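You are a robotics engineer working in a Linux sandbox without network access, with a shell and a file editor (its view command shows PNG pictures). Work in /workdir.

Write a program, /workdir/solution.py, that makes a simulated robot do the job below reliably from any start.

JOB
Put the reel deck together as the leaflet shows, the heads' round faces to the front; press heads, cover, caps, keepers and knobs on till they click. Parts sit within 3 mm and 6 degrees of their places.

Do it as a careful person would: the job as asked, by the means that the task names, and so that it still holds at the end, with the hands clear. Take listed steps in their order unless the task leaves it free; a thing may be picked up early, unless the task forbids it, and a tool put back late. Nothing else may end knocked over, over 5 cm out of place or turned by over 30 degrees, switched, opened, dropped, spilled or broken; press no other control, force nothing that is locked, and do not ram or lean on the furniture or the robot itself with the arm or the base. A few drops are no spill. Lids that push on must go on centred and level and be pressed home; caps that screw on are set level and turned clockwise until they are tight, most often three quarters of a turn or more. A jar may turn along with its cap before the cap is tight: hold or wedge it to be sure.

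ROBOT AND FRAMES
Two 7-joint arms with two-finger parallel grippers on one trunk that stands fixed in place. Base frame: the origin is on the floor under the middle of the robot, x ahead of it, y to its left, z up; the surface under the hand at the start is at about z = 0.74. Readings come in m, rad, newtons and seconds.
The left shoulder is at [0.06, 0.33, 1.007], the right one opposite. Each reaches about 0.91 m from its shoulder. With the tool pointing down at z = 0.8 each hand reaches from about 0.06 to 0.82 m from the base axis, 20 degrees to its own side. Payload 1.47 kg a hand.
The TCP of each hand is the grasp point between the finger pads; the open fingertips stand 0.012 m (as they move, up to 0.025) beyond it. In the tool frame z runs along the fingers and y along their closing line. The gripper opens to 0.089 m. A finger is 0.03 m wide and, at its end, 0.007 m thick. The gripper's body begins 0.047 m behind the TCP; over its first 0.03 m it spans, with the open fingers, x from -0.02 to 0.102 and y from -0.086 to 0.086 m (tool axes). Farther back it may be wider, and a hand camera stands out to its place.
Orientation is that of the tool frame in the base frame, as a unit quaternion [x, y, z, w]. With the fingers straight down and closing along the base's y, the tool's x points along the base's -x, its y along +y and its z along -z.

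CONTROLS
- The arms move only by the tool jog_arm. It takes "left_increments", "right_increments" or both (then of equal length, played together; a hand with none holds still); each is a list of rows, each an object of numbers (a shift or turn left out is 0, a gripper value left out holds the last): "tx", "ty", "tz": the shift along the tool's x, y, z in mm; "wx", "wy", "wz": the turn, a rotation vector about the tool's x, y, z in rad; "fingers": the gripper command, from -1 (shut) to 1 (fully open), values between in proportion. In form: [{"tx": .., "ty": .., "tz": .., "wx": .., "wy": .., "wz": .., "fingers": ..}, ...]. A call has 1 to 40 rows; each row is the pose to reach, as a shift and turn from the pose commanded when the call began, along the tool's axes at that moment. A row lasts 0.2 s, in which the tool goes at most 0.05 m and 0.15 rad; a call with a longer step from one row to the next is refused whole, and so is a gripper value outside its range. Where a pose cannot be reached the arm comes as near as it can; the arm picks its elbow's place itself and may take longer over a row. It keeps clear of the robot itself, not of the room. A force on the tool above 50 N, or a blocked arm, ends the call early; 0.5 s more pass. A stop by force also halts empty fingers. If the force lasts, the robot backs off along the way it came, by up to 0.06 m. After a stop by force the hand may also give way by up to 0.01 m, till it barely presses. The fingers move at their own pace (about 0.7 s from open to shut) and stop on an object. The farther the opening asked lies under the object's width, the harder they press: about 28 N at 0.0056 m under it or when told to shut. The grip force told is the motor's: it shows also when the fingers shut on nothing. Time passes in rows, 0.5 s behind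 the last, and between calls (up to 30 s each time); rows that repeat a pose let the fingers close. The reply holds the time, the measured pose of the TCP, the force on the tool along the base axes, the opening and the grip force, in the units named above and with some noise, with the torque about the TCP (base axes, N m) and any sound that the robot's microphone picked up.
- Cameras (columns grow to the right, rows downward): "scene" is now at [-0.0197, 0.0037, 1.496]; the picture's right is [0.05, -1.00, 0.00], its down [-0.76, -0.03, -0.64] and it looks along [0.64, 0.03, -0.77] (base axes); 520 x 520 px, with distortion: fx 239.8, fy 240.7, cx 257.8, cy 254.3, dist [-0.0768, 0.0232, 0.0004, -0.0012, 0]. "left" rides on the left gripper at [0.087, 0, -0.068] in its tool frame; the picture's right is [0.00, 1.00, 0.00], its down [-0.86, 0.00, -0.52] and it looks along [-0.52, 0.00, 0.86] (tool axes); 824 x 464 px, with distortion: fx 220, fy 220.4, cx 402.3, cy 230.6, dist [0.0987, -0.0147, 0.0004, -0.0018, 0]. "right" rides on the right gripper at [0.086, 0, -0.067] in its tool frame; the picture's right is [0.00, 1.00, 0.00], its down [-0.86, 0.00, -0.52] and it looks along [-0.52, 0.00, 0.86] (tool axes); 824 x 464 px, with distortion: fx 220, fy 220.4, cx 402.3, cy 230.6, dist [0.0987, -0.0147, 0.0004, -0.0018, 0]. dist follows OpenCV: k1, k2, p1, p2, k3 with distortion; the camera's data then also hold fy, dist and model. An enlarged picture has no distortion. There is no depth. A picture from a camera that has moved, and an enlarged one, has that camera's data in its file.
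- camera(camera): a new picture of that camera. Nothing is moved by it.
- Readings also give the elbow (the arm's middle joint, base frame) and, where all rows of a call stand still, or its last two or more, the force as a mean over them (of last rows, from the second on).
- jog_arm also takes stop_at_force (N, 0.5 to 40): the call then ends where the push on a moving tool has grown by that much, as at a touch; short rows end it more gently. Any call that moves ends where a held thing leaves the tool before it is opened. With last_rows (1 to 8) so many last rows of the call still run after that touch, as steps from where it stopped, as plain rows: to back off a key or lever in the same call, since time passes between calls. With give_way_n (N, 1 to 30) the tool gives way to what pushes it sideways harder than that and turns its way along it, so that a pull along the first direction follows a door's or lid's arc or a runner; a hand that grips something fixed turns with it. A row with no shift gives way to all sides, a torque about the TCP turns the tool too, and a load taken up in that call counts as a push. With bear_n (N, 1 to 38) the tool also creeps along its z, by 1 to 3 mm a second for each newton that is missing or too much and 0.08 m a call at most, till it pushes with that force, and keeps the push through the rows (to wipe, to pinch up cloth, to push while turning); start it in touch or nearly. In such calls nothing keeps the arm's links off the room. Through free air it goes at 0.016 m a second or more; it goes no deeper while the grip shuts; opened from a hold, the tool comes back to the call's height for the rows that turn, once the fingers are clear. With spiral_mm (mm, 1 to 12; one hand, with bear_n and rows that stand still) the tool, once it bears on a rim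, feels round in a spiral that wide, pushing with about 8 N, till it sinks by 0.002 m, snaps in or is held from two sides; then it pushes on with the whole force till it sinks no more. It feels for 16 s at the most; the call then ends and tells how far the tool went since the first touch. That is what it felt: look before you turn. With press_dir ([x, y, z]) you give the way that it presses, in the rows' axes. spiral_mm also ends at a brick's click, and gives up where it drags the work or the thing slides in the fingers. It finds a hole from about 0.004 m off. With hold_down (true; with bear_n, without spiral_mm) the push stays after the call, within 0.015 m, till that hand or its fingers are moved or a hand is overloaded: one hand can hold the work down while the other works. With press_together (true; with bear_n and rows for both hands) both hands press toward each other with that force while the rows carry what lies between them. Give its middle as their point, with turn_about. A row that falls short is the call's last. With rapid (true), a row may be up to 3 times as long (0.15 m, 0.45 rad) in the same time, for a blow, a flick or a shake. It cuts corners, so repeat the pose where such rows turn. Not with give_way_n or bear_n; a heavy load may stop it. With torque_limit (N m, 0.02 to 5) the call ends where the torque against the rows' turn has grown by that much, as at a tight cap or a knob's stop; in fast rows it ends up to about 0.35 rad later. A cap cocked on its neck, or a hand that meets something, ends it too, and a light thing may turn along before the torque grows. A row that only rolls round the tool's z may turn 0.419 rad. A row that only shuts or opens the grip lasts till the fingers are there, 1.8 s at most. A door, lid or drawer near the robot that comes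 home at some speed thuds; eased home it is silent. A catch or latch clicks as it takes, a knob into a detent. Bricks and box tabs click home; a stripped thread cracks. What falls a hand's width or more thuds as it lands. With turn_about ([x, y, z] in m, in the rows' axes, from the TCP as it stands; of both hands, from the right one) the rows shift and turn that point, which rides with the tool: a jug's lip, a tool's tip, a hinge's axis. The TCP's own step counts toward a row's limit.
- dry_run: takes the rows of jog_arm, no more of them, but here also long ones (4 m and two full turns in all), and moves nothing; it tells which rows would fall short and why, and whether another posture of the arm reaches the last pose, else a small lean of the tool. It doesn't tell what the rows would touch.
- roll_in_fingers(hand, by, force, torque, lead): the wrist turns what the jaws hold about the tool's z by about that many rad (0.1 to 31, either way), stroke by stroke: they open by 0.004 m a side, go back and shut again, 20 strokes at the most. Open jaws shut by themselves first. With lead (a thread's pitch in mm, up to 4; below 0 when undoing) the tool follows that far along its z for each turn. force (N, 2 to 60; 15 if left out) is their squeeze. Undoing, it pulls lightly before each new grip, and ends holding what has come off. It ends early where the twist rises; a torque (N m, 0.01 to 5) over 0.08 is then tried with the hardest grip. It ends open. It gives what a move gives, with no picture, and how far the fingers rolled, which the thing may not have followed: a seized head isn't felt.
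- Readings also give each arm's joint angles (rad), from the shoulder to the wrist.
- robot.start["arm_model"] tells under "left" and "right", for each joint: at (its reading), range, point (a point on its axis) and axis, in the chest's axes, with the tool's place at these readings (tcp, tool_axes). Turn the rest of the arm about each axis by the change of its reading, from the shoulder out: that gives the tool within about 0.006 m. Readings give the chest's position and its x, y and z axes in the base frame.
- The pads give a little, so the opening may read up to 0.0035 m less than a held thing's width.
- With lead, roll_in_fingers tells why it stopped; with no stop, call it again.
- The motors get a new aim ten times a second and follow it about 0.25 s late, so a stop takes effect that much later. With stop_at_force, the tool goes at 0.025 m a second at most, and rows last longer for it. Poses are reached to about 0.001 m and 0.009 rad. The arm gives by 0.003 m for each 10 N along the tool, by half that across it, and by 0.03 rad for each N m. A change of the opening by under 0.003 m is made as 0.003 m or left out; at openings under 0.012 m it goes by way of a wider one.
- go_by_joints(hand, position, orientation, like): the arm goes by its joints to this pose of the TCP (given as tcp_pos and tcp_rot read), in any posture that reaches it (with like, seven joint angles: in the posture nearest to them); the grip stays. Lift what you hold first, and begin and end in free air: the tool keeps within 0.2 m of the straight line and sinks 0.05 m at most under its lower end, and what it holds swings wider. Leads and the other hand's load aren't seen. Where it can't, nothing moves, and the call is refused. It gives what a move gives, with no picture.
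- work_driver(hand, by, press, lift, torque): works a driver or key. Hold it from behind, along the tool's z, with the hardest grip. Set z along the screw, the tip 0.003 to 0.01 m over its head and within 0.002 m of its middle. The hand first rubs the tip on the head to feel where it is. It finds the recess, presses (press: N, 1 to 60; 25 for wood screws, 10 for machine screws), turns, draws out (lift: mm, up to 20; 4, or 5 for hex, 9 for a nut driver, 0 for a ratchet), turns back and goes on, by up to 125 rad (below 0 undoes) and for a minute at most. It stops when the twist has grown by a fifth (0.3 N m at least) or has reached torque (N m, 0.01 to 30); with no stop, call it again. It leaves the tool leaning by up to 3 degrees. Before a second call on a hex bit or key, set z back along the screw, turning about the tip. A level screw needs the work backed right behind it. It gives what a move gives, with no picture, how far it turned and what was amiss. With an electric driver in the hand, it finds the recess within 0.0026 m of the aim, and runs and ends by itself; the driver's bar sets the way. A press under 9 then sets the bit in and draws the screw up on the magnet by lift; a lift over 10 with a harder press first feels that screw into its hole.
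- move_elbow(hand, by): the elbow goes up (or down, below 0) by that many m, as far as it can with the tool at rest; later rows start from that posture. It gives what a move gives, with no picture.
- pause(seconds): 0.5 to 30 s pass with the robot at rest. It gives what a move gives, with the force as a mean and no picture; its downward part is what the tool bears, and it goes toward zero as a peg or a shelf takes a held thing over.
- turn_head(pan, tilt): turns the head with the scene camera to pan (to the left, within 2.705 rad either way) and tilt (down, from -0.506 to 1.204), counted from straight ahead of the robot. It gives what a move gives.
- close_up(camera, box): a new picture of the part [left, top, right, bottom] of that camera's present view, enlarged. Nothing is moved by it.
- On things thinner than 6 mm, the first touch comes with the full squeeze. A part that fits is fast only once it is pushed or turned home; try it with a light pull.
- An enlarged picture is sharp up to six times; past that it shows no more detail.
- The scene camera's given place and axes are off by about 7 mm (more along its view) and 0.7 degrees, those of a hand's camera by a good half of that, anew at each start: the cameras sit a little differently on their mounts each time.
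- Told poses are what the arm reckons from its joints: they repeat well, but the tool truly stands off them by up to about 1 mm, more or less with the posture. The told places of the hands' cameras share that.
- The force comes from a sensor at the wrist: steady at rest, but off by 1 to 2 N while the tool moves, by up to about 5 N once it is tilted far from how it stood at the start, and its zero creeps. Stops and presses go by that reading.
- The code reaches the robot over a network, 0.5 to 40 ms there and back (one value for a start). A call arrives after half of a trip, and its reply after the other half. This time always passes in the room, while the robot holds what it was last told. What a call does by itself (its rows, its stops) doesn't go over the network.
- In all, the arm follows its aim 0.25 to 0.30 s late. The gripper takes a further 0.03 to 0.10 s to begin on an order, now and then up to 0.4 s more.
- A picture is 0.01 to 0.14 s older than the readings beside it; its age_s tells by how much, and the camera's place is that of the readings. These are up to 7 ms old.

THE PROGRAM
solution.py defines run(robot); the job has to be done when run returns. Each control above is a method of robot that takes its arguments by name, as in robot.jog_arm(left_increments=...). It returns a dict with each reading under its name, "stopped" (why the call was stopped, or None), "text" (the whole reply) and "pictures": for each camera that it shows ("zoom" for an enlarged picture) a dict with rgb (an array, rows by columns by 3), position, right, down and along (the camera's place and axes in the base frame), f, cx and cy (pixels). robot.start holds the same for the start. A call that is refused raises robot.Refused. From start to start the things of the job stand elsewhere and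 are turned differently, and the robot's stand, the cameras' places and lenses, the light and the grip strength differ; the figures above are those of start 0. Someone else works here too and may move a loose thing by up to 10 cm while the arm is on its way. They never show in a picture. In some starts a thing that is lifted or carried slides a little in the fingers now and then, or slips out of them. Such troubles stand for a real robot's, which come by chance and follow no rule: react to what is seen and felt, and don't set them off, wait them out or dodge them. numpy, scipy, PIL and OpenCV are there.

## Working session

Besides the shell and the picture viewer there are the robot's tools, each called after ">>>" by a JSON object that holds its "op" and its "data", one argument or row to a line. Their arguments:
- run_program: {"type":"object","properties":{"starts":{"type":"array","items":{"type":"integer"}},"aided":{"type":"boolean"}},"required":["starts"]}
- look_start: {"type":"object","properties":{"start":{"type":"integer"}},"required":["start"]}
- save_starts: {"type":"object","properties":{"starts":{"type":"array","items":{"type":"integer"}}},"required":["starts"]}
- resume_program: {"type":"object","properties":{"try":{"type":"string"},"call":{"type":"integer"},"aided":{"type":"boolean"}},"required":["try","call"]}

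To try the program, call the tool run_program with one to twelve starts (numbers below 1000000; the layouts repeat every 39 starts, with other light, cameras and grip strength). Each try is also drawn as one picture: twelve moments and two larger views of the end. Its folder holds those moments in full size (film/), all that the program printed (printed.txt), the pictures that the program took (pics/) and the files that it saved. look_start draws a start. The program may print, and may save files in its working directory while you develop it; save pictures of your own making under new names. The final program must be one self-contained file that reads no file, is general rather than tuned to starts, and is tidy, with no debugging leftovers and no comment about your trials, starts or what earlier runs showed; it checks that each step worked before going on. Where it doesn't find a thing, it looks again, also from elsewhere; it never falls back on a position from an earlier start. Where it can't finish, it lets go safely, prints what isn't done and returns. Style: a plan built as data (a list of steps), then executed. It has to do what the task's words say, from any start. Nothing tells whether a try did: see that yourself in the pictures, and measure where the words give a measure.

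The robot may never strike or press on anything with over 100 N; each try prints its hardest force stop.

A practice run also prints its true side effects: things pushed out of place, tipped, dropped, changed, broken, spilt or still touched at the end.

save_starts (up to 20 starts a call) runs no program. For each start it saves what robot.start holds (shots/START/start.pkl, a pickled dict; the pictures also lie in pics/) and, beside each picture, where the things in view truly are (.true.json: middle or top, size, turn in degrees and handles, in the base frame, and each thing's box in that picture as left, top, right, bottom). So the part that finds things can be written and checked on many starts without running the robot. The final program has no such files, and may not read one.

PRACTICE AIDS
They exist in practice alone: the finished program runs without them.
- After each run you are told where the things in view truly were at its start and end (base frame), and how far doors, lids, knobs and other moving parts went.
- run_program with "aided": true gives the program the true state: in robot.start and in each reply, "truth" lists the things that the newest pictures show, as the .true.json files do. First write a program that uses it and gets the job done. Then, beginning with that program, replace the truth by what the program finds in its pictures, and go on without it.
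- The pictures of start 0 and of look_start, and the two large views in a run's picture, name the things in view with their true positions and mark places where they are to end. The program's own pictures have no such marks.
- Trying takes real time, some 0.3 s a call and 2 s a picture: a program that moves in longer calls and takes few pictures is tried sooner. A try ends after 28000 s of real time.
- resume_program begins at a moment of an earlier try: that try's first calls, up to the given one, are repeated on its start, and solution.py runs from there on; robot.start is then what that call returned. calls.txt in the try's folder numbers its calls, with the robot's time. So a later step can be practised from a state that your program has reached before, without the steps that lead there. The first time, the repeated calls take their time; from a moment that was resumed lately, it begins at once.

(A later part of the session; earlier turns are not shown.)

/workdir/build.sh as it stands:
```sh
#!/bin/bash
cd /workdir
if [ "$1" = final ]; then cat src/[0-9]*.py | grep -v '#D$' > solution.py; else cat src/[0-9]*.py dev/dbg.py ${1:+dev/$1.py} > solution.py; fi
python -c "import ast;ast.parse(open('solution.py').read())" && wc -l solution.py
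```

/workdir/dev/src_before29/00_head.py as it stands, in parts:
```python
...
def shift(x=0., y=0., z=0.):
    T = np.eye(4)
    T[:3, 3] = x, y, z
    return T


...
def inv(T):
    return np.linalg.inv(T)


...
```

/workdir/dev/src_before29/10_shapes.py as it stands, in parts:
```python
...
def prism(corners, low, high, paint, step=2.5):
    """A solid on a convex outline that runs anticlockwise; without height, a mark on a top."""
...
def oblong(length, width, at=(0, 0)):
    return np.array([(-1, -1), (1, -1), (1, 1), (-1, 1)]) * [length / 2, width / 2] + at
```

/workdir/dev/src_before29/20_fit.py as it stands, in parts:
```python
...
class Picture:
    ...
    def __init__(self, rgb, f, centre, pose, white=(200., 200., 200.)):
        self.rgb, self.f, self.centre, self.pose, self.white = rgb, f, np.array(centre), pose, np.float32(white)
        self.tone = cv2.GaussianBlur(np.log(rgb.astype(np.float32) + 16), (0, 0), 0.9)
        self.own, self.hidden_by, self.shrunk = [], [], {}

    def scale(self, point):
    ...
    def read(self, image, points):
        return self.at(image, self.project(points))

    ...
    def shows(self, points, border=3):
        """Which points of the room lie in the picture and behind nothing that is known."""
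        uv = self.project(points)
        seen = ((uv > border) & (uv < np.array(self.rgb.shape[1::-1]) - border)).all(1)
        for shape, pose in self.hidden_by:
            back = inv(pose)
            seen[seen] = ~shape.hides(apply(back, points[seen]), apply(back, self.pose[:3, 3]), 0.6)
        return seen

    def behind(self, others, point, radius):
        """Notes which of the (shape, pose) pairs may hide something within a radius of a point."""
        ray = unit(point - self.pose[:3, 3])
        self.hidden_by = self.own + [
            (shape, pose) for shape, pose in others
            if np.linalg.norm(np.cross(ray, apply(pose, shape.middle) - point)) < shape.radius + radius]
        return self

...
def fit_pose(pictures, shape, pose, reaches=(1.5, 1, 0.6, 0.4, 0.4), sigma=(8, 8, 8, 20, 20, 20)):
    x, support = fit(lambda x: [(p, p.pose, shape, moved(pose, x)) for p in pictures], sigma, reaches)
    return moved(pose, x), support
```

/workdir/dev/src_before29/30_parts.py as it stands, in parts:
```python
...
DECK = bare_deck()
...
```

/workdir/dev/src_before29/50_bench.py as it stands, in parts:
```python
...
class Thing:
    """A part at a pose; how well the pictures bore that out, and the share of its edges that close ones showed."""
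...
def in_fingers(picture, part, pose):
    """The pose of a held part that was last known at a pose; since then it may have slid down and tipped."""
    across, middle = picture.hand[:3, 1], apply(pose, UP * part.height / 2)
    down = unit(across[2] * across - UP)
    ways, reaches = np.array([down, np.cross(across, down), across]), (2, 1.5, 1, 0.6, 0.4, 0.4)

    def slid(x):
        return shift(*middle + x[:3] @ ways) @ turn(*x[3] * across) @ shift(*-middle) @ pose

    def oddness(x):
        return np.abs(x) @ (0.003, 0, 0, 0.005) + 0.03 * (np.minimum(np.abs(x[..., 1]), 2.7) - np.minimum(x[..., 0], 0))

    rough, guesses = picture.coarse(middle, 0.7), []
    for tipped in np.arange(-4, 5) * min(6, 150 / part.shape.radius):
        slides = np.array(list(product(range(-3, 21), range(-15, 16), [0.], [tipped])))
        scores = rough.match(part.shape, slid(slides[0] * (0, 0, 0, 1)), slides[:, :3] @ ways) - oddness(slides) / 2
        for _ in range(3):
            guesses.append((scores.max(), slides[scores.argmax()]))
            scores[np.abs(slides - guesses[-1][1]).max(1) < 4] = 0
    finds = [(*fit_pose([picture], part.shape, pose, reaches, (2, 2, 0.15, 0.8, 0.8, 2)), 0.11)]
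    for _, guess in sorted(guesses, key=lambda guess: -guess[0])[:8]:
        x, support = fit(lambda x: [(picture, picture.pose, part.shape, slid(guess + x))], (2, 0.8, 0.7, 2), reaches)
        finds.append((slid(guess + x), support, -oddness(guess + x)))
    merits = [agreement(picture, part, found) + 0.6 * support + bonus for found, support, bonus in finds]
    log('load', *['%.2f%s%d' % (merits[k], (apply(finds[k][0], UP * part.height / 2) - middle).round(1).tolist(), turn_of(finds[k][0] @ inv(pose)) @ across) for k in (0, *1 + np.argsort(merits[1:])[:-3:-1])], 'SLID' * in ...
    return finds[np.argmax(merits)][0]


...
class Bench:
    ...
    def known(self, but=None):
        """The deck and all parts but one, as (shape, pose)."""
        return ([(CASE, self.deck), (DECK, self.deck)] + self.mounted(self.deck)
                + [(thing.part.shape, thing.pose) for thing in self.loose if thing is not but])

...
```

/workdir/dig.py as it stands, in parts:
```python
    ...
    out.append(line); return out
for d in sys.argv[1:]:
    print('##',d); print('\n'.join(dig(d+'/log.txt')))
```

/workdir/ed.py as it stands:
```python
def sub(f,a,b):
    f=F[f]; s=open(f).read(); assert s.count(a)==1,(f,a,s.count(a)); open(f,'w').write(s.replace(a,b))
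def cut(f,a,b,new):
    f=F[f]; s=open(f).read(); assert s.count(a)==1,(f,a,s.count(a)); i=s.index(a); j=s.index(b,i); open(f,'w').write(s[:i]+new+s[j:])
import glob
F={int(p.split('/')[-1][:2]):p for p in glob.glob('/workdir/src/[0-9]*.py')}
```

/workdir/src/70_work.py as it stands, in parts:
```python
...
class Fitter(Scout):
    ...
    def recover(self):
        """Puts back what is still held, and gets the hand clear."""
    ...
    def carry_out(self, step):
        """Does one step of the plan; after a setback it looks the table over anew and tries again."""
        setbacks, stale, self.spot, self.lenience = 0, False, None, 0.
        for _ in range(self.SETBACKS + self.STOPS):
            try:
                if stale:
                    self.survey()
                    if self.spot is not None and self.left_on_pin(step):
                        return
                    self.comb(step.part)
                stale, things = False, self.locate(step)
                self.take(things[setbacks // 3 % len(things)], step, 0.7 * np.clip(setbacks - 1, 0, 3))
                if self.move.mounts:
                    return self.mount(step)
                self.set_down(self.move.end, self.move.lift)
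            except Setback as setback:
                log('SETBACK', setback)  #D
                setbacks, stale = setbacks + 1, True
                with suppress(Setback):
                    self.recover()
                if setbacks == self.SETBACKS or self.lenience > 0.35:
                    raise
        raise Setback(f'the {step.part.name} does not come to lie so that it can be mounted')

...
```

```bash
cd /workdir; cat > e29.py <<'EOF'
exec(open('ed.py').read())
sub(70,'''        for _ in range(self.SETBACKS + self.STOPS):
            try:
''','''        for _ in range(self.SETBACKS + self.STOPS):
            clicks = self.rig.clicks
            try:
''')
sub(70,'''                    self.recover()
                if setbacks ==''','''                    self.recover()
                if step.part.clicks and self.spot is not None and self.rig.clicks > clicks:
                    return
                if setbacks ==''')
EOF
python e29.py; cat src/00_head.py; sed -n 175,472p src/50_bench.py
```

```text
"""Puts the reel deck together. Lengths are in mm, angles in degrees, poses are 4 x 4 matrices."""
from collections import namedtuple
from contextlib import suppress
from functools import cache, cached_property, partial
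from itertools import product

import cv2
import numpy as np
from scipy.ndimage import maximum_filter1d
from scipy.optimize import least_squares, linear_sum_assignment
from scipy.spatial.transform import Rotation

UP = np.array([0., 0., 1.])


# ---------------------------------------------------------------- poses

def unit(v):
    return v / np.maximum(np.linalg.norm(v, axis=-1, keepdims=True), 1e-12)


def shift(x=0., y=0., z=0.):
    T = np.eye(4)
    T[:3, 3] = x, y, z
    return T


def turn(x=0., y=0., z=0.):
    """The turn by a rotation vector."""
    T = np.eye(4)
    T[:3, :3] = cv2.Rodrigues(np.radians([x, y, z]))[0]
    return T


def placed(T, point):
    """The pose with the axes of T at another point."""
    T = T.copy()
    T[:3, 3] = point
    return T


def moved(T, x):
    """T after a shift x[:3] and a turn x[3:] about its origin, both along the outer axes."""
    return placed(turn(*x[3:6]) @ T, T[:3, 3] + x[:3])


def inv(T):
    return np.linalg.inv(T)


def apply(T, points):
    return np.asarray(points) @ T[:3, :3].T + T[:3, 3]


def turn_of(T):
    return np.degrees(Rotation.from_matrix(T[:3, :3]).as_rotvec())


def apart(A, B):
    """The distance and the angle between two poses."""
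    return np.linalg.norm(A[:3, 3] - B[:3, 3]), np.linalg.norm(turn_of(B @ inv(A)))


def between(A, B, count):
    """Evenly spaced poses from after A up to B."""
    x = np.r_[B[:3, 3] - A[:3, 3], turn_of(B @ inv(A))]
    return [moved(A, x * k / count) for k in range(1, count + 1)]


def around(point, radius):
    return np.asarray(point) + radius * np.r_[np.eye(3), -np.eye(3)]


def angle(a, b):
    return np.degrees(np.arccos(np.clip(unit(a) @ unit(b), -1, 1)))


def swing(a, b):
    """The shortest turn that takes direction a to direction b."""
    return turn(*unit(np.cross(a, b) + 1e-9 * np.cross(a, [0.6, 0.8, 0.1])) * angle(a, b))


def heading(v):
    return np.degrees(np.arctan2(v[1], v[0]))


def tool(yaw, tilt=0., roll=0.):
    """Fingers down, the camera on the side that yaw points to; tilt raises the camera."""
    return turn(z=yaw) @ turn(x=180) @ turn(y=tilt) @ turn(x=roll)
        for picture in pictures:
            picture.pose = picture.told @ moved(fix, x)
        poses = [moved(deck, x[6:])] * len(pictures)
    log('cal', pictures[0].camera.name, x, np.array(supports), 2 * misses(x)[12:].std())  #D
    return moved(fix, x), moved(deck, x[6:]), np.mean(supports)


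# ---------------------------------------------------------------- the bench

ORIGIN = shift(600, 0, DECK_TOP)


class Relief:
    """Heights over the table, on a grid."""
    CELL, CORNER, SIZE = 1.5, np.float32([150, -900]), (640, 1200)

    def __init__(self, z=TABLE):
        self.z = np.full(self.SIZE, z, np.float32)

    def cells(self, points):
        return np.clip((points[..., :2] - self.CORNER) / self.CELL + 0.5, 0, np.float32(self.SIZE) - 1).astype(np.int32)

    def points(self, mask, z):
        return np.c_[np.argwhere(mask) * self.CELL + self.CORNER, np.full(np.count_nonzero(mask), z)]

    def at(self, points):
        cells = self.cells(points)
        return self.z[cells[..., 0], cells[..., 1]]

    def add(self, points):
        """Raises the ground under the hull of the points to the highest of them."""
        cells = self.cells(points)
        (a, b), (c, d) = cells.min(0), cells.max(0) + 1
        block = np.zeros((c - a, d - b), np.float32)
        hull = cv2.convexHull((cells - (a, b))[:, ::-1].astype(np.int32))
        cv2.fillConvexPoly(block, hull, float(points[:, 2].max()))
        self.z[a:c, b:d] = np.maximum(self.z[a:c, b:d], block)
        return self

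    def grown(self, margin):
        size = 2 * int(round(margin / self.CELL)) + 1
        return Relief(cv2.dilate(self.z, cv2.getStructuringElement(cv2.MORPH_ELLIPSE, (size, size))))

    def under(self, poses, points):
        """For each pose, how far the lowest of the points that ride on it stays over the ground."""
        poses, points = np.float32(poses), np.float32(points)
        return np.concatenate([np.zeros(0)] + [
            (world[..., 2] - self.at(world)).min(1) for some in np.array_split(poses, 1 + len(poses) // 500)
            for world in [points @ some[:, :3, :3].transpose(0, 2, 1) + some[:, None, :3, 3]]])


def level_patch(length, width, at):
    """The cells of an oblong on the table."""
    return Relief(0).add(np.c_[oblong(length, width, at[:2]), np.ones(4)]).z > 0


def depths(mask):
    """How deep each cell lies in a mask."""
    return Relief(cv2.distanceTransform(np.uint8(mask), cv2.DIST_L2, 5) * Relief.CELL)


@cache
def deck_tops(steps):
    """The heights of a deck that stands at ORIGIN, with the parts of these steps on it and without its pins."""
    relief = Relief()
    for shape, seat in [(CASE, (0, 0, 0))] + [(step.part.shape, step.seat) for step in steps]:
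        for solid in shape.solids:
            relief.add(apply(ORIGIN, solid + seat))
    return relief


class Bench:
    """What is known of the table: the deck, the trays, the leaflet, and the loose and the mounted parts."""
    FRONT, BACK, SIDE = -212, 300, 600

    def __init__(self, deck):
        self.deck, self.loose, self.done, self.doubted = deck, [], [], []
        self.ground, self.rails = Relief(), Relief()
        self.middle = np.r_[deck[:2, 3] - [30, 0], TRAY]
        self.leaflet = shift(*self.middle + [205, 0, TABLE - TRAY]) @ turn(y=-74)
        self.tiles = self.middle + [(x, y, 0) for y in (460, 230, 0, -230, -460) for x in (-85, 150)]

    def wanted(self):
        return [step.part for step in PLAN[len(self.done):]]

    def lacks(self, part):
        """Whether more of a part are wanted than have been found for sure."""
        return self.wanted().count(part) > sum(thing.part is part and thing.sure for thing in self.loose)

    def mounted(self, deck):
        return [(step.part.shape, deck @ shift(*step.seat)) for step in self.done]

    def known(self, but=None):
        """The deck and all parts but one, as (shape, pose)."""
        return ([(CASE, self.deck), (DECK, self.deck)] + self.mounted(self.deck)
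                + [(thing.part.shape, thing.pose) for thing in self.loose if thing is not but])

    def relief(self, but=None):
        relief = Relief(np.maximum(self.ground.z, self.rails.z))
        for shape, pose in self.known(but):
            for solid in shape.solids:
                relief.add(apply(pose, solid))
        for rise in range(0, 306, 25):
            edge = apply(self.leaflet, [(rise, -204, 8), (rise, 204, 8)])
            relief.add(np.r_[edge, edge + [200, 0, 25]])
        return relief

    def on_deck(self, points):
        return (np.abs(apply(inv(self.deck), points)[..., :2]) < (110, 150)).all(-1)

    def on_table(self, points):
        """Which points are over the table, and not behind the leaflet."""
        (x, y, _), (_, across, off) = (points - self.middle).T, apply(inv(self.leaflet), points).T
        return (x > self.FRONT) & (x < self.BACK) & (np.abs(y) < self.SIDE) & ((np.abs(across) > 208) | (off > 6))

    def floor(self, points):
        """The height of the table, tray, plate or broad mounted part under points."""
        broad = [step for step in self.done if step.part.shape.radius > 25 and step.part not in self.wanted()]
        tops = deck_tops(tuple(broad))
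        return np.maximum(self.ground.at(points), tops.at(apply(ORIGIN @ inv(self.deck), points)))

    def clashes(self, thing):
        """Whether a thing would reach into the deck's pins and sockets or into a mounted part."""
        skin = thing.part.shape.skin[::3]
        skin = apply(thing.pose, skin[skin[:, 2] > 8] if thing.part in HEADS else skin)
        solids = [(DECK, self.deck)] + self.mounted(self.deck)
        return np.any([shape.encloses(apply(inv(pose), skin), 1) for shape, pose in solids], axis=0).mean() > 0.04

    def foot(self, thing):
        return np.r_[thing.middle[:2], self.floor(thing.middle)]

    def painted(self, picture, paint, mask, z):
        """In which cells of a mask a paint shows at a height, and which cells the picture shows at all."""
        points = self.ground.points(mask, z)
        there, seen = np.zeros((2, *Relief.SIZE), np.uint8)
        seen[mask] = picture.shows(points)
        there[mask] = picture.read(picture.paint(paint), points) > 0.5
        return cv2.morphologyEx(there & seen, cv2.MORPH_OPEN, np.ones((3, 3))), seen > 0

    def find_furniture(self, wide, pictures):
        """Enters the trays by their red mats, and the leaflet that stands behind them."""
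        mats = np.max([self.painted(picture, 'mat', level_patch(240, 280, tile), TRAY)[0]
                       for picture, tile in zip(pictures, self.tiles)], axis=0)
        _, label, stats, _ = cv2.connectedComponentsWithStats(mats)
        self.ground, trays = Relief(), []
        for k in 1 + np.argsort(-stats[1:, cv2.CC_STAT_AREA])[:2]:
            middle, size, slant = cv2.minAreaRect(np.float32(self.ground.points(label == k, 0)[:, :2]))
            trays.append(np.c_[cv2.boxPoints((middle, np.add(size, 12), slant)), [TRAY] * 4])
            self.ground.add(trays[-1])
        if len(trays) == 2:
            self.middle = np.mean(trays, axis=(0, 1))
        foot = self.middle + [205, 0, TABLE - TRAY]
        poses = [shift(*foot) @ turn(z=a) @ turn(y=-74) for a in range(-6, 7, 2)]
        rough = wide.behind([(CASE, self.deck)], foot, 400).coarse(foot, 3)
        _, self.leaflet = search(rough, LEAFLET, poses, grid(70, 3) * [0.15, 1, 0])[0]
        wide.hidden_by = []

    def find_rails(self, picture, centre, size):
        """Enters the wooden rails that a picture shows on the trays."""
        inside = (cv2.erode(self.ground.z, np.ones((19, 19))) > TABLE) & level_patch(size, size, centre)
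        there, seen = self.painted(picture.behind(self.known(), centre, size), 'wood', inside, TRAY + 10)
        self.rails.z[seen] = np.where(there[seen], TRAY + 10, TABLE)

    def spots(self, picture, part, centre, radius, but=None):
        """Points of the ground near a centre on which the part may lie, by the patches of its paints."""
        rough = picture.behind(self.known(but), centre, radius).coarse(centre, 1.5)
        pixels, rise = blobs(rough, part, rough.scale(centre))[:40], 0.6 * part.height
        points = rough.on_level(pixels, TRAY + rise)
        points = np.where(self.ground.at(points)[:, None] < TRAY, rough.on_level(pixels, TABLE + rise), points)
        levels = [] if part in PALE else np.unique(np.maximum(self.floor(self.deck[:3, 3] + grid(150, 5)), DECK_TOP))
        points = np.stack([points] + [rough.on_level(pixels, level + rise) for level in levels], 1).reshape(-1, 3)
        points = points[np.abs(self.floor(points) + rise - points[:, 2] - 4.5) < 5.5]
        near = np.linalg.norm((points - centre)[:, :2], axis=1) < radius
        return points[near & self.on_table(points) & rough.shows(points)] - UP * rise

    def traces(self, picture, part, centre, radius):
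        """Points of the ground near a centre on which the part may lie, by its outline."""
        rough, known, found = picture.coarse(centre, 1.2), self.known(), []
        for patch in centre + grid(radius, 36):
            points = patch + grid(26, 2)
            points[:, 2] = self.floor(points)
            middles = points + UP * part.height / 2
            points = points[self.on_table(middles) & rough.behind(known, points.mean(0), 80).shows(middles)]
            if len(points):
                middle, rough.hidden_by = points.mean(0), []
                poses = [set_on(part, axes, middle) for axes in rests(part)[::3 if part in HEADS else 1]]
                found += search(rough, part.shape, poses, points - middle, samples=40)
        return [self.foot(Thing(part, pose)) for _, pose in sorted(found, key=lambda find: -find[0])]

    def finds(self, picture, part, points):
        """The likeliest way in which the part rests at each of the points, marked down where that seems odd."""
        known, taken, finds = self.known(), Relief(), []
        for thing in self.loose:
            taken.add(apply(thing.pose, thing.part.shape.point))
        for point in points:
            finds += examine(picture.behind(known, point, part.shape.radius), part, point, 3)[:1]
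        for thing in finds:
            thing.score -= 0.25 * (taken.at(around(thing.middle, 3)).max() > TABLE)
            thing.score -= 0.15 * sum(other.part is part and other.overlaps(thing) for other in self.doubted)
            if self.on_deck(thing.middle):
                thing.score -= 0.25 if self.clashes(thing) else 0.1
        return finds

    def survey(self, pictures):
        """Finds the wanted parts anew in pictures of the tiles: the large ones first, then the small."""
        former, self.loose = self.loose, []
        for large in (True, False):
            parts, finds = [part for part in self.wanted() if (part.shape.radius > 25) == large], []
            for (k, picture), part in product(enumerate(pictures), [part for part in KIT if part in parts]):
                points = np.array([self.foot(thing) for thing in former if thing.part is part]).reshape(-1, 3)
                points = np.r_[points, self.spots(picture, part, self.tiles[k], 230)]
                far = np.linalg.norm(points[:, None, :2] - self.tiles[:, :2], axis=2)
                finds += self.finds(picture, part, points[far[:, k] < far.min(1) + 20][:10])
            self.loose += self.assign(finds, parts)

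    @staticmethod
    def assign(finds, parts):
        """Shares the finds out among the parts, at most one to a place; the best come first."""
        places = []
        for thing in sorted(finds, key=lambda thing: -thing.score):
            place = next((place for place in places if place[0].overlaps(thing)), None)
            if place:
                place.append(thing)
            else:
                places.append([thing])
        table = [[next((thing for thing in place if thing.part is part), None) for part in parts] for place in places]
        gain = [max(thing.score - 0.38, 0) if thing else 0 for row in table for thing in row]
        gain = np.reshape(gain, (len(places), len(parts)))
        return [table[i][j] for i, j in zip(*linear_sum_assignment(gain, maximize=True)) if gain[i, j] > 0]

    def recognise(self, picture, thing, guess, radius):
        """The likeliest poses of a loose part in a close picture of where it is guessed to be."""
        def best(points, ways, keep):
            finds = [find for point in points
                     for find in examine(picture.behind(known, point, part.shape.radius), part, point, keep, 4, ways)]
            return sorted(finds, key=lambda find: 0.001 * np.linalg.norm(find.middle - guess.middle) - find.score)

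        part, known = thing.part, self.known(but=thing)
        finds = best([self.foot(guess), *self.spots(picture, part, guess.middle, radius, thing)[:3]], rests, 6)
        finds = [find for find in finds if find.overlaps(finds[0])][:6]
        if not finds or finds[0].score < 0.75:
            propped = best([self.foot(find) for find in [guess] + finds[:1]], props, 14)
            finds += sorted(propped, key=lambda find: -find.merit)[:5]
        return sorted(finds, key=lambda find: -find.score)

    def sound(self, first, second, thing, guess):
        """The guess, moved along the line of sight of the first picture to where the second one shows it."""
        ray = unit(first.pose[:3, 3] - guess.middle)
        rough = second.behind(self.known(but=thing), guess.middle, 60).coarse(guess.middle, 1)
        steps = np.arange(-6, 25.)
        scores = rough.match(guess.part.shape, guess.pose, steps[:, None] * ray) - 0.004 * np.abs(steps)
        return Thing(guess.part, shift(*steps[scores.argmax()] * ray) @ guess.pose, guess.score)

    def refine(self, pictures, thing, guesses):
        """The best of the guesses at a loose part, once fitted to all the pictures."""
        part, finds = thing.part, []
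        for picture in pictures:
            picture.behind(self.known(but=thing), guesses[0].middle, part.shape.radius)
        for guess in guesses[0].lookalikes() + guesses[1:]:
            pose, support = fit_pose(pictures, part.shape, guess.pose, (3, 2, 1.5, 1, 0.6, 0.4, 0.4), (4, 4, 5, 12, 12, 12))
            finds.append(rated(pictures, part, pose, support))
        return max(finds, key=lambda find: find.score + 0.6 * find.support)

    def bears_out(self, pictures, thing, found, bar):
        """Whether a close find of a thing is good enough, lies where there is room, and is no other part."""
        rivals = [rival for kind in (HEADS, REELS) if thing.part in kind for rival in kind]
        others = [other for other in self.loose if other.sure and other is not thing]
        taken = any(np.linalg.norm(other.middle - found.middle) < 7 for other in others)
        return (found.merit - 0.2 * taken > bar and not self.clashes(found)
                and all(rated(pictures, rival, found.pose).score < found.score + 0.03 for rival in rivals))

    def on_flat(self, thing):
        """Whether there is no step in the ground under a thing's foot or right beside it."""
        skin = apply(thing.pose, thing.part.shape.skin)
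        heights = self.floor(skin[skin[:, 2] < skin[:, 2].min() + 11, None] + grid(4, 4))
        return heights.min() == heights.max() < DECK_TOP

    def levelled(self, thing):
        """The thing set square on the ground, if it nearly is so."""
        part, pose = thing.part, thing.pose
        axes = [UP, -UP] + [turn(z=a)[:3, 0] for a in HEAD_FLATS if part in HEADS]
        axis = max((pose[:3, :3] @ axis for axis in axes), key=lambda axis: axis[2])
        if angle(axis, UP) < (7 if self.on_flat(thing) else 2.5):
            pose = placed(swing(axis, UP) @ pose, thing.middle) @ shift(z=-part.height / 2)
        afloat = apply(pose, part.shape.skin)[:, 2].min() - self.floor(thing.middle)
        if -3 < afloat < (0 if part in HEADS and thing.tilt < 45 else 3):
            pose = shift(z=-afloat) @ pose
        return Thing(part, pose, thing.score)

    def update_near(self, picture, thing, radius):
        """Enters more exactly what a close picture shows around a thing."""
        for other in self.loose:
            if other is not thing and picture.shows(other.middle[None], 30)[0]:
                picture.behind(self.known(but=other), other.middle, other.part.shape.radius)
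                finds = examine(picture, other.part, self.foot(other), 3, 2)
                if finds and finds[0].score > 0.55:
                    other.pose = self.levelled(finds[0]).pose
        self.find_rails(picture, thing.middle, 2 * radius)
```

```bash
cd /workdir; ./build.sh final; awk 'length>120{print FILENAME":"FNR": "length": "$0}' src/*.py | grep -v '#D$'; python -m pyflakes solution.py 2>&1 | head; python - <<'EOF'
import ast,re
s=open('/workdir/solution.py').read(); t=ast.parse(s)
names=[n.name for n in ast.walk(t) if isinstance(n,(ast.FunctionDef,ast.ClassDef))]+[x.id for n in t.body if isinstance(n,ast.Assign) for tt in n.targets for x in ast.walk(tt) if isinstance(x,ast.Name)]
print([n for n in set(names) if len(re.findall(r'\b'+n+r'\b',s))<2])
for n in ast.walk(t):
    if isinstance(n,ast.FunctionDef):
        st={x.id for x in ast.walk(n) if isinstance(x,ast.Name) and isinstance(x.ctx,ast.Store)}; ld={x.id for x in ast.walk(n) if isinstance(x,ast.Name) and isinstance(x.ctx,ast.Load)}
        u=st-ld-{'_'}
        if u: print(n.name,u)
        a={x.arg for x in n.args.args}-ld-{'self'}
        if a: print('arg',n.name,a)
EOF
```

```text
2029 solution.py
src/20_fit.py:78: 126:         ray = np.c_[(np.reshape(pixels, (-1, 2)) - self.centre) / self.f, np.ones(np.size(pixels) // 2)] @ self.pose[:3, :3].T
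src/20_fit.py:139: 121:             uv = np.clip(self.pixels(local + offsets[:, None]) + 0.5, 0, np.array(self.rgb.shape[1::-1]) - 1).astype(int)
src/20_fit.py:148: 121:     return [(scores[k].max(), shift(*offsets[scores[k].argmax()]) @ poses[k]) for k in np.argsort(-scores.max(1))[:keep]]
src/30_parts.py:78: 121: CASE = Shape(prism(oblong(220, 300), TABLE - DECK_TOP, -1.5, 'green', 8), prism(oblong(215, 292.7), -1.5, 0, 'white', 8))
src/50_bench.py:36: 122:         return [self] + [Thing(part, self.pose @ shift(z=part.height / 2) @ T @ shift(z=-part.height / 2)) for T in turns]
src/50_bench.py:172: 122:         poses, supports = zip(*[fit_pose([picture], DECK, pose, reaches, play) for picture, pose in zip(pictures, poses)])
src/50_bench.py:434: 124:             pose, support = fit_pose(pictures, part.shape, guess.pose, (3, 2, 1.5, 1, 0.6, 0.4, 0.4), (4, 4, 5, 12, 12, 12))
src/60_plan.py:25: 126:         rim = [(x, end) for x in np.linspace(-half, half, 9)] + [(x, end - d) for x in (half, -half) for d in range(4, 40, 4)]
src/60_plan.py:65: 123:                         found.append((pose, tilt, 7 / length + 0.03 * abs(side) + 0.15 * (yaw % 180 > 0) + (yaw % 90 > 0)))
python3.13: No module named pyflakes
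['run']
```

```bash
cd /workdir; cat > e30.py <<'EOF'
exec(open('ed.py').read())
sub(20,'''        ray = np.c_[(np.reshape(pixels, (-1, 2)) - self.centre) / self.f, np.ones(np.size(pixels) // 2)] @ self.pose[:3, :3].T
''','''        slopes = (np.reshape(pixels, (-1, 2)) - self.centre) / self.f
        ray = np.c_[slopes, np.ones(len(slopes))] @ self.pose[:3, :3].T
''')
sub(20,'''        self.own, self.hidden_by, self.shrunk = [], [], {}
''','''        self.size, self.own, self.hidden_by, self.shrunk = np.array(rgb.shape[1::-1]), [], [], {}
''')
sub(20,"0, np.array(self.rgb.shape[1::-1]) - 1).astype(int)\n            weight","0, self.size - 1).astype(int)\n            weight")
sub(20,"(uv < np.array(self.rgb.shape[1::-1]) - border)","(uv < self.size - border)")
sub(20,'''    return [(scores[k].max(), shift(*offsets[scores[k].argmax()]) @ poses[k]) for k in np.argsort(-scores.max(1))[:keep]]
''','''    best = np.argsort(-scores.max(1))[:keep]
    return [(scores[k].max(), shift(*offsets[scores[k].argmax()]) @ poses[k]) for k in best]
''')
sub(30,"'green', 8), prism(oblong(215, 292.7), -1.5","'green', 8),\n             prism(oblong(215, 292.7), -1.5")
sub(50,'''        return [self] + [Thing(part, self.pose @ shift(z=part.height / 2) @ T @ shift(z=-part.height / 2)) for T in turns]
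''','''        middle = shift(z=part.height / 2)
        return [self] + [Thing(part, self.pose @ middle @ T @ inv(middle)) for T in turns]
''')
sub(50,'''        poses, supports = zip(*[fit_pose([picture], DECK, pose, reaches, play) for picture, pose in zip(pictures, poses)])
''','''        poses, supports = zip(*[fit_pose([picture], DECK, pose, reaches, play)
                                for picture, pose in zip(pictures, poses)])
''')
sub(50,'''        part, finds = thing.part, []
        for picture in pictures:
            picture.behind(self.known(but=thing), guesses''','''        part, finds, reaches = thing.part, [], (3, 2, 1.5, 1, 0.6, 0.4, 0.4)
        for picture in pictures:
            picture.behind(self.known(but=thing), guesses''')
sub(50,"guess.pose, (3, 2, 1.5, 1, 0.6, 0.4, 0.4), (4, 4, 5","guess.pose, reaches, (4, 4, 5")
sub(60,'''        rim = [(x, end) for x in np.linspace(-half, half, 9)] + [(x, end - d) for x in (half, -half) for d in range(4, 40, 4)]
''','''        rim = [(x, end) for x in np.linspace(-half, half, 9)]
        rim += [(x, end - back) for x in (half, -half) for back in range(4, 40, 4)]
''')
sub(60,'''                        found.append((pose, tilt, 7 / length + 0.03 * abs(side) + 0.15 * (yaw % 180 > 0) + (yaw % 90 > 0)))
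''','''                        weakness = 7 / length + 0.03 * abs(side) + 0.15 * (yaw % 180 > 0) + (yaw % 90 > 0)
                        found.append((pose, tilt, weakness))
''')
sub(50,'''    """The pose of a held part that was last known at a pose; since then it may have slid down and tipped."""''','''    """The pose of a held part that was last known at a pose; since then it may have slid and tipped."""''')
EOF
python e30.py; sed -i 's/^for d in sys.argv\[1:\]:/import os\nfor d in [d for d in sys.argv[1:] if os.path.exists(d+"\/log.txt")]:/; s/line+=. L.+l.split()\[1\]\[1:4\]+/line+=" L"+l.split()[1][:4]+str([round(v,1) for v in eval(re.search(r"\\[.*?\\]",l)[0])[:2]]).replace(" ","")+/' dig.py; python dig.py runs/026_start61 | head -5; ./build.sh
```

```text
## runs/026_start61
 S
erase hea: Pr[t-29>t59]stop nocarry ref ref Pr[t0>t0] L1.01[-0.1,-1.6]/.68 f7.5 <snap> SP[-0.7,-0.5,0.6]
record he: Pr[t0>t0] L0.98[-0.1,-0.4]/.68 f7.5 <snap> SP[-1.7,-1.0,0.5]
play head: Pr[t0>t0] L0.99[-0.2,-0.3]/.72 f8.3 <snap> SP[-0.6,0.1,-0.3]
2107 solution.py
```

>>> {"op": "run_program", "data": {
  "starts": [44,46,50,58],
  "aided": true
}}

```text
start 44: the program ran to its end; ended at 834 s after 494 calls; force stops 0; side effects: none; picture: runs/030_start44/film.png
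truly, at the start (base frame, m): reel deck middle [0.66, 0.0, 0.792], turned -90.0 degrees; reel platter middle [0.8, 0.277, 0.751], turned -13.0 degrees; full reel middle [0.728, 0.409, 0.76], turned -104.0 degrees; guide roller middle [0.556, 0.412, 0.756], turned -127.0 degrees; reel platter middle [0.707, -0.211, 0.755], turned 33.0 degrees; empty reel middle [0.693, -0.38, 0.76], turned -86.0 degrees; guide roller middle [0.559, 0.265, 0.756], turned -52.0 degrees; pinch roller middle [0.548, 0.207, 0.756], turned -8.0 degrees; reel keeper middle [0.649, 0.253, 0.758], turned 96.0 degrees; black knob middle [0.574, 0.372, 0.758], turned -176.0 degrees; reel keeper middle [0.657, -0.293, 0.758], turned 100.0 degrees; black knob middle [0.497, 0.443, 0.758], turned 60.0 degrees; roller cap middle [0.597, 0.321, 0.755], turned -11.0 degrees; roller cap middle [0.519, 0.32, 0.755], turned 160.0 degrees; roller cap middle [0.609, 0.41, 0.755], turned 36.0 degrees; erase head middle [0.572, -0.368, 0.765], turned -86.0 degrees
truly, at the end (base frame, m): reel deck middle [0.66, 0.0, 0.792], turned -90.0 degrees; reel platter middle [0.702, 0.075, 0.803], turned -19.0 degrees; full reel middle [0.702, 0.075, 0.82], turned -37.0 degrees; guide roller middle [0.615, -0.124, 0.814], turned 168.0 degrees; reel platter middle [0.702, -0.075, 0.803], turned 29.0 degrees; empty reel middle [0.702, -0.075, 0.82], turned 37.0 degrees; guide roller middle [0.615, 0.124, 0.814], turned -67.0 degrees; pinch roller middle [0.577, -0.088, 0.814], turned 44.0 degrees; reel keeper middle [0.702, 0.075, 0.843], turned 169.0 degrees; black knob middle [0.57, 0.124, 0.807], turned 139.0 degrees; reel keeper middle [0.702, -0.075, 0.843], turned -142.0 degrees; black knob middle [0.57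, -0.129, 0.807], turned -1.0 degrees; roller cap middle [0.577, -0.088, 0.828], turned 30.0 degrees; roller cap middle [0.615, 0.124, 0.828], turned -170.0 degrees; roller cap middle [0.615, -0.124, 0.828], turned -5.0 degrees; erase head middle [0.602, 0.036, 0.81], turned -90.0 degrees
The reel deck is put together.

start 46: the program ran to its end; ended at 1148 s after 637 calls; force stops 0; side effects: none; picture: runs/030_start46/film.png
truly, at the start (base frame, m): reel deck middle [0.594, -0.095, 0.792], turned -87.0 degrees; reel platter middle [0.65, 0.118, 0.755], turned 21.0 degrees; full reel middle [0.684, 0.302, 0.76], turned -73.0 degrees; guide roller middle [0.496, 0.104, 0.756], turned 96.0 degrees; reel platter middle [0.714, -0.315, 0.755], turned -92.0 degrees; empty reel middle [0.654, -0.446, 0.76], turned -70.0 degrees; guide roller middle [0.561, 0.257, 0.756], turned -139.0 degrees; pinch roller middle [0.437, 0.103, 0.756], turned -155.0 degrees; reel keeper middle [0.564, 0.104, 0.758], turned -39.0 degrees; black knob middle [0.57, 0.392, 0.749], turned 145.0 degrees; reel keeper middle [0.483, -0.356, 0.758], turned -157.0 degrees; black knob middle [0.496, 0.31, 0.758], turned -6.0 degrees; roller cap middle [0.452, 0.189, 0.755], turned -92.0 degrees; roller cap middle [0.455, 0.249, 0.755], turned -92.0 degrees; roller cap middle [0.562, 0.211, 0.755], turned -13.0 degrees; erase head middle [0.547, -0.477, 0.758], turned -141.0 degrees
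truly, at the end (base frame, m): reel deck middle [0.594, -0.095, 0.792], turned -87.0 degrees; reel platter middle [0.633, -0.018, 0.803], turned -52.0 degrees; full reel middle [0.632, -0.018, 0.82], turned -161.0 degrees; guide roller middle [0.543, 0.027, 0.814], turned -38.0 degrees; reel platter middle [0.639, -0.167, 0.803], turned 169.0 degrees; empty reel middle [0.639, -0.168, 0.82], turned -87.0 degrees; guide roller middle [0.555, -0.221, 0.814], turned 180.0 degrees; pinch roller middle [0.514, -0.187, 0.814], turned 96.0 degrees; reel keeper middle [0.632, -0.018, 0.843], turned -30.0 degrees; black knob middle [0.51, -0.228, 0.807], turned 102.0 degrees; reel keeper middle [0.639, -0.168, 0.843], turned 170.0 degrees; black knob middle [0.498, 0.025, 0.807], turned 63.0 degrees; roller cap middle [0.515, -0.187, 0.828], turned -5.0 degrees; roller cap middle [0.554, -0.221, 0.828], turned 7.0 degrees; roller cap middle [0.543, 0.027, 0.828], turned -123.0 degrees; erase head middle [0.534, -0.061, 0.81], turned -87.0 degrees
The reel deck is put together.

start 50: the program ran to its end; ended at 1367 s after 726 calls; force stops 0; side effects: none; picture: runs/030_start50/film.png
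truly, at the start (base frame, m): reel deck middle [0.597, -0.092, 0.792], turned -85.0 degrees; reel platter middle [0.685, 0.13, 0.755], turned -90.0 degrees; full reel middle [0.65, 0.265, 0.76], turned -90.0 degrees; guide roller middle [0.496, 0.134, 0.756], turned -152.0 degrees; reel platter middle [0.659, -0.309, 0.755], turned -25.0 degrees; empty reel middle [0.65, -0.465, 0.76], turned -90.0 degrees; guide roller middle [0.55, 0.266, 0.756], turned -171.0 degrees; pinch roller middle [0.455, 0.125, 0.756], turned -90.0 degrees; reel keeper middle [0.536, 0.184, 0.758], turned 74.0 degrees; black knob middle [0.453, 0.259, 0.758], turned 105.0 degrees; reel keeper middle [0.51, -0.481, 0.758], turned -72.0 degrees; black knob middle [0.506, 0.335, 0.758], turned 131.0 degrees; roller cap middle [0.572, 0.146, 0.755], turned 4.0 degrees; roller cap middle [0.444, 0.37, 0.746], turned 66.0 degrees; roller cap middle [0.501, 0.24, 0.755], turned 89.0 degrees; erase head middle [0.549, -0.499, 0.758], turned 0.0 degrees
truly, at the end (base frame, m): reel deck middle [0.597, -0.092, 0.792], turned -85.0 degrees; reel platter middle [0.632, -0.014, 0.803], turned -121.0 degrees; full reel middle [0.632, -0.014, 0.82], turned -122.0 degrees; guide roller middle [0.54, 0.027, 0.814], turned -158.0 degrees; reel platter middle [0.646, -0.163, 0.803], turned 15.0 degrees; empty reel middle [0.646, -0.163, 0.82], turned -33.0 degrees; guide roller middle [0.564, -0.22, 0.814], turned 7.0 degrees; pinch roller middle [0.522, -0.188, 0.814], turned -164.0 degrees; reel keeper middle [0.632, -0.014, 0.843], turned 33.0 degrees; black knob middle [0.496, 0.022, 0.807], turned 60.0 degrees; reel keeper middle [0.646, -0.163, 0.843], turned 47.0 degrees; black knob middle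 [0.52, -0.229, 0.807], turned -149.0 degrees; roller cap middle [0.523, -0.188, 0.828], turned 180.0 degrees; roller cap middle [0.564, -0.22, 0.828], turned 157.0 degrees; roller cap middle [0.541, 0.027, 0.828], turned 50.0 degrees; erase head middle [0.536, -0.062, 0.81], turned -85.0 degrees
The reel deck is put together.

start 58: the program ran to its end; ended at 1008 s after 648 calls; force stops 0; side effects: none; picture: runs/030_start58/film.png
truly, at the start (base frame, m): reel deck middle [0.615, -0.066, 0.792], turned -91.0 degrees; reel platter middle [0.778, 0.253, 0.746], turned -120.0 degrees; full reel middle [0.632, 0.31, 0.76], turned -88.0 degrees; guide roller middle [0.502, 0.381, 0.756], turned 136.0 degrees; reel platter middle [0.656, -0.281, 0.755], turned -100.0 degrees; empty reel middle [0.65, -0.415, 0.76], turned -90.0 degrees; guide roller middle [0.567, 0.147, 0.756], turned -6.0 degrees; pinch roller middle [0.505, 0.168, 0.756], turned 126.0 degrees; reel keeper middle [0.525, 0.274, 0.758], turned -130.0 degrees; black knob middle [0.49, 0.33, 0.758], turned -31.0 degrees; reel keeper middle [0.433, -0.423, 0.758], turned -14.0 degrees; black knob middle [0.693, 0.405, 0.749], turned -13.0 degrees; roller cap middle [0.439, 0.171, 0.755], turned 112.0 degrees; roller cap middle [0.445, 0.239, 0.755], turned 66.0 degrees; roller cap middle [0.445, 0.362, 0.755], turned 162.0 degrees; erase head middle [0.53, -0.395, 0.765], turned -90.0 degrees
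truly, at the end (base frame, m): reel deck middle [0.615, -0.066, 0.792], turned -91.0 degrees; reel platter middle [0.659, 0.008, 0.803], turned -141.0 degrees; full reel middle [0.659, 0.008, 0.82], turned -123.0 degrees; guide roller middle [0.569, -0.19, 0.814], turned -172.0 degrees; reel platter middle [0.657, -0.142, 0.803], turned -180.0 degrees; empty reel middle [0.656, -0.142, 0.82], turned -178.0 degrees; guide roller middle [0.572, 0.058, 0.814], turned -25.0 degrees; pinch roller middle [0.531, -0.153, 0.814], turned 132.0 degrees; reel keeper middle [0.658, 0.008, 0.843], turned 174.0 degrees; black knob middle [0.527, 0.059, 0.807], turned -99.0 degrees; reel keeper middle [0.656, -0.142, 0.843], turned -88.0 degrees; black knob middle [0.524, -0.194, 0.807], turned 124.0 degrees; roller cap middle [0.531, -0.153, 0.828], turned 42.0 degrees; roller cap middle [0.572, 0.058, 0.828], turned -53.0 degrees; roller cap middle [0.569, -0.19, 0.828], turned -96.0 degrees; erase head middle [0.558, -0.029, 0.81], turned -91.0 degrees
The reel deck is put together.
```

```bash
cd /workdir; python dig.py runs/030_start*
```

```text
## runs/030_start44
 S
erase hea: Pr[t0>t0] L1.08[0.1,-0.8]/.65 f6.7 <snap> SP[-0.2,-0.2,0.1]
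record he: Pr[t-27>t59]stop Pr[t0>t0] L1.01[-0.1,-0.3]/.72 f8.0 <snap> SP[-0.6,-0.6,1.2]
play head: Pr[t0>t0] L0.96[0.2,-0.2]/.72 f6.7 <snap> SP[-0.4,0.6,0.1]
head cove: Pr[t0>t0] L1.09[0.0,-0.1]/.52 f0.4 ps-0.68 <snap> pr-1.58
pinch rol: Pl[t0>t0] L1.18[-0.2,0.1]/.55 f-0.1
guide rol: Pl[t0>t0] L1.13[-0.0,0.1]/.60 f-0.3
guide rol: Pl[t9>t9] L0.75[-0.1,0.1]/.65 f-0.3
roller ca: Pl[t0>t0] L0.85[-0.4,-0.3]/.62 f1.0 <snap> ps-0.20
roller ca: Pl[t0>t0] L0.99[-0.1,0.3]/.58 f1.1 <snap> ps-0.70
roller ca: Pl[t9>t9] L0.91[-0.5,0.4]/.59 f0.9 <snap> ps-0.49
reel plat: Pl[t8>t19] L1.08[0.1,-0.1]/.72 f46.5 SP[0.0,-0.1,0.5]
reel plat: Pr[t0>t0] L1.13[-0.1,-0.3]/.53 f46.6 SP[-0.7,-0.7,0.3]
full reel: Pl[t0>t0] L1.00[-0.0,0.1]/.59 f0.1
empty ree: Pr[t0>t0] L1.04[-0.0,-0.0]/.49 f0.1
reel keep: Pl[t0>t0] L0.89[0.5,-0.4]/.68 f1.1 <snap> ps-0.20
reel keep: Pr[t0>t0] L0.85[0.7,-0.2]/.54 f1.2 <snap> ps-0.30
black kno: Pl[t0>t0] L1.11[-0.2,0.2]/.67 f1.1 <snap> ps-0.47
black kno: Pl[t0>t0] L1.11[0.3,0.2]/.36 f1.0 <snap> ps-0.07
## runs/030_start46
 S
erase hea: Pr[t-29>t59]stop nocarry Pr[t0>t0] L1.04[-0.5,0.3]/.75 f7.4 <snap> SP[-1.2,-0.2,0.6]
record he: Pr[t-12>t-10]stop Pr[t55>t-29]stop nocarry !!the held thing left the tool; the commanded pose!! S Pr[t55>t-29]stop nocarry ref ref Pr[t-30>t59]stop Pr[t0>t0] L0.97[-0.0,-0.0]/.70 f7.2 <snap> SP[-0.2,0.3,0.1]
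play head: Pr[t0>t0] L1.10[0.1,-0.2]/.73 f6.3 <snap> SP[-0.3,1.0,-0.2]
head cove: Pr[t0>t0] Pr[t0>t0] L1.30[0.2,0.4]/.50 f0.1 <snap> ps-1.08
pinch rol: Pl[t0>t0] L1.18[0.3,0.1]/.60 f-0.8
guide rol: Pl[t0>t0] L1.09[0.0,-0.1]/.69 f-0.3
guide rol: Pl[t9>t10] L0.91[-0.1,0.2]/.69 f-0.3
roller ca: Pl[t0>t0] L0.77[-0.3,-0.6]/.66 f0.8 <snap> ps-0.30
roller ca: Pl[t0>t0] L0.87[0.6,0.5]/.80 f1.0 <snap> ps-0.60
roller ca: Pl[t10>t10] L1.05[-0.6,0.6]/.56 f0.9 <snap> ps-0.39
reel plat: Pl[t0>t0] L1.08[0.0,0.3]/.57 f-0.1
reel plat: Pr[t0>t0] L1.13[-0.1,-0.2]/.62 f0.1
full reel: Pl[t0>t0] L1.07[0.1,0.3]/.63 f-0.1
empty ree: Pr[t0>t0] L1.01[0.1,-0.0]/.67 f-0.1
reel keep: Pl[t0>t0] L0.90[-0.3,-0.1]/.58 f0.7 <snap> ps-0.50
reel keep: Pr[t0>t0] L0.79[-0.4,0.6]/.62 f1.2 <snap> ps0.10
black kno: Pl[t0>t0] L1.10[-0.5,-0.4]/.47 f11.4 <snap> SP[-0.6,-0.3,-0.6]
black kno: Pl[t59>t-19]stop Pl[t-9>t59]stop nocarry ref ref ref Pl[t9>t10] L1.00[0.1,0.2]/.55 f11.1 SP[-0.0,-0.1,1.0] <snap> ps-0.48
## runs/030_start50
 S
erase hea: Pr[t-29>t59]stop nocarry ref ref Pr[t0>t0] L1.10[0.1,0.4]/.70 f7.1 <snap> SP[0.0,0.5,0.7]
record he: Pr[t0>t0] L0.98[-0.1,-0.0]/.72 f7.7 <snap> SP[-1.4,0.1,1.4]
play head: Pr[t-27>t59]stop Pr[t0>t0] !!the held thing left the tool; the commanded pose!! S pin0.01 C0.64 Pr[t-8>t0]stop Pr[t-29>t59]stop Pr[t0>t0] !!the play head is not where it was seen!! S Pr[t-29>t59]stop Pr[t0>t0] L1.01[-0.2,-0.2]/.74 f7.1 SP[-0.2,0.6,3.9] <snap> ps0.37
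head cove: Pr[t3>t0]stop Pr[t0>t0] L1.13[-0.2,0.0]/.56 f12.2 <snap> SP[-0.1,-1.0,-0.1]
pinch rol: Pl[t0>t0] L1.22[0.2,-0.4]/.58 f21.1 SP[-0.5,0.8,-0.7]
guide rol: Pl[t0>t0] Pl[t0>t0] L0.99[0.7,-0.1]/.64 f-0.0
guide rol: Pl[t9>t10] L0.86[0.0,-0.9]/.62 f-0.3
roller ca: Pl[t0>t0] L0.93[-0.2,0.6]/.47 f0.9 <snap> ps-0.61
roller ca: Pl[t0>t0] L0.89[-0.2,-0.7]/.65 f0.9 <snap> ps-0.20
roller ca: Pl[t59>t-9]stop nocarry ref ref ref Pl[t-10>t59]stop Pr[t0>t0] L0.84[-0.4,-0.6]/.58 f1.1 <snap> ps-0.60
reel plat: Pl[t0>t0] L1.06[0.4,-0.2]/.55 f0.4
reel plat: Pr[t0>t0] L1.15[0.1,-0.1]/.69 f-0.2
full reel: Pl[t0>t0] L1.02[0.6,0.1]/.56 f0.0
empty ree: Pr[t0>t0] L1.08[0.5,0.2]/.75 f-0.1
reel keep: Pl[t0>t0] L0.89[0.3,-0.4]/.50 f0.6 <snap> ps-0.70
reel keep: Pr[t0>t0] L0.88[-0.3,-0.0]/.68 f10.3 <snap> SP[-0.7,0.3,-0.4]
black kno: Pl[t0>t0] L1.14[0.3,-0.3]/.48 f10.5 <snap> SP[-1.0,-0.2,-0.6]
black kno: Pl[t-10>t-10] L1.16[0.5,-0.2]/.61 f1.2 <snap> ps-0.19
## runs/030_start58
 S
erase hea: Pr[t0>t0] L1.09[0.0,-1.0]/.67 f7.0 <snap> SP[-0.1,-0.5,-0.3]
record he: Pr[t0>t0] L0.89[-0.1,-0.3]/.70 f8.7 <snap> SP[-0.3,0.7,0.6]
play head: Pr[t0>t0] L1.00[0.3,-0.1]/.71 f6.3 <snap> SP[0.2,0.6,-0.4]
head cove: Pr[t-3>t0]stop Pr[t0>t0] L1.13[0.1,0.3]/.56 f-0.2 ps-0.69 <snap> pr-1.38
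pinch rol: Pl[t-7>t0]stop Pl[t0>t0] L1.17[-0.4,0.1]/.57 f21.9 SP[-0.6,0.3,-0.3]
guide rol: Pl[t0>t0] L1.07[-0.5,-0.1]/.61 f-0.3
guide rol: Pl[t10>t9] L0.75[-0.5,0.1]/.56 f-0.4
roller ca: Pl[t0>t0] Pl[t0>t0] L0.93[0.1,0.8]/.41 f0.9 <snap> ps-0.50
roller ca: Pl[t0>t0] L0.92[0.1,0.5]/.72 f1.1 <snap> ps-0.30
roller ca: Pl[t-9>t-10] L0.88[0.4,-0.3]/.62 f0.9 <snap> ps-0.30
reel plat: Pl[t9>t9] L1.07[-0.0,-0.3]/.65 f0.0
reel plat: Pr[t0>t0] !!the held thing left the tool; the commanded pose!! S pin0.00 Pr[t0>t0] L1.12[0.3,0.0]/.64 f0.0
full reel: Pl[t0>t0] L0.95[-0.3,0.2] f0.1
empty ree: Pr[t0>t0] L1.07[0.3,-0.0]/.66 f0.0
reel keep: Pl[t0>t0] !!the reel keeper is not where it was seen!! S Pl[t0>t0] L0.81[0.6,-0.1]/.72 f2.4 <snap> ps-0.00
reel keep: Pr[t0>t0] L0.85[-0.1,0.3]/.61 f1.1 <snap> ps-0.00
black kno: Pl[t0>t0] !!the black knob is no longer held as it was!! S pin0.12 Pl[t49>t-20]stop nocarry ref Pl[t0>t0] L1.10[0.0,0.4]/.41 f0.8 <snap> ps-0.37
black kno: Pl[t0>t0] !!the held thing left the tool; the commanded pose!! S pin0.13 Pl[t0>t0] L1.11[-0.0,-0.6]/.64 f0.9 <snap> ps-0.48
```

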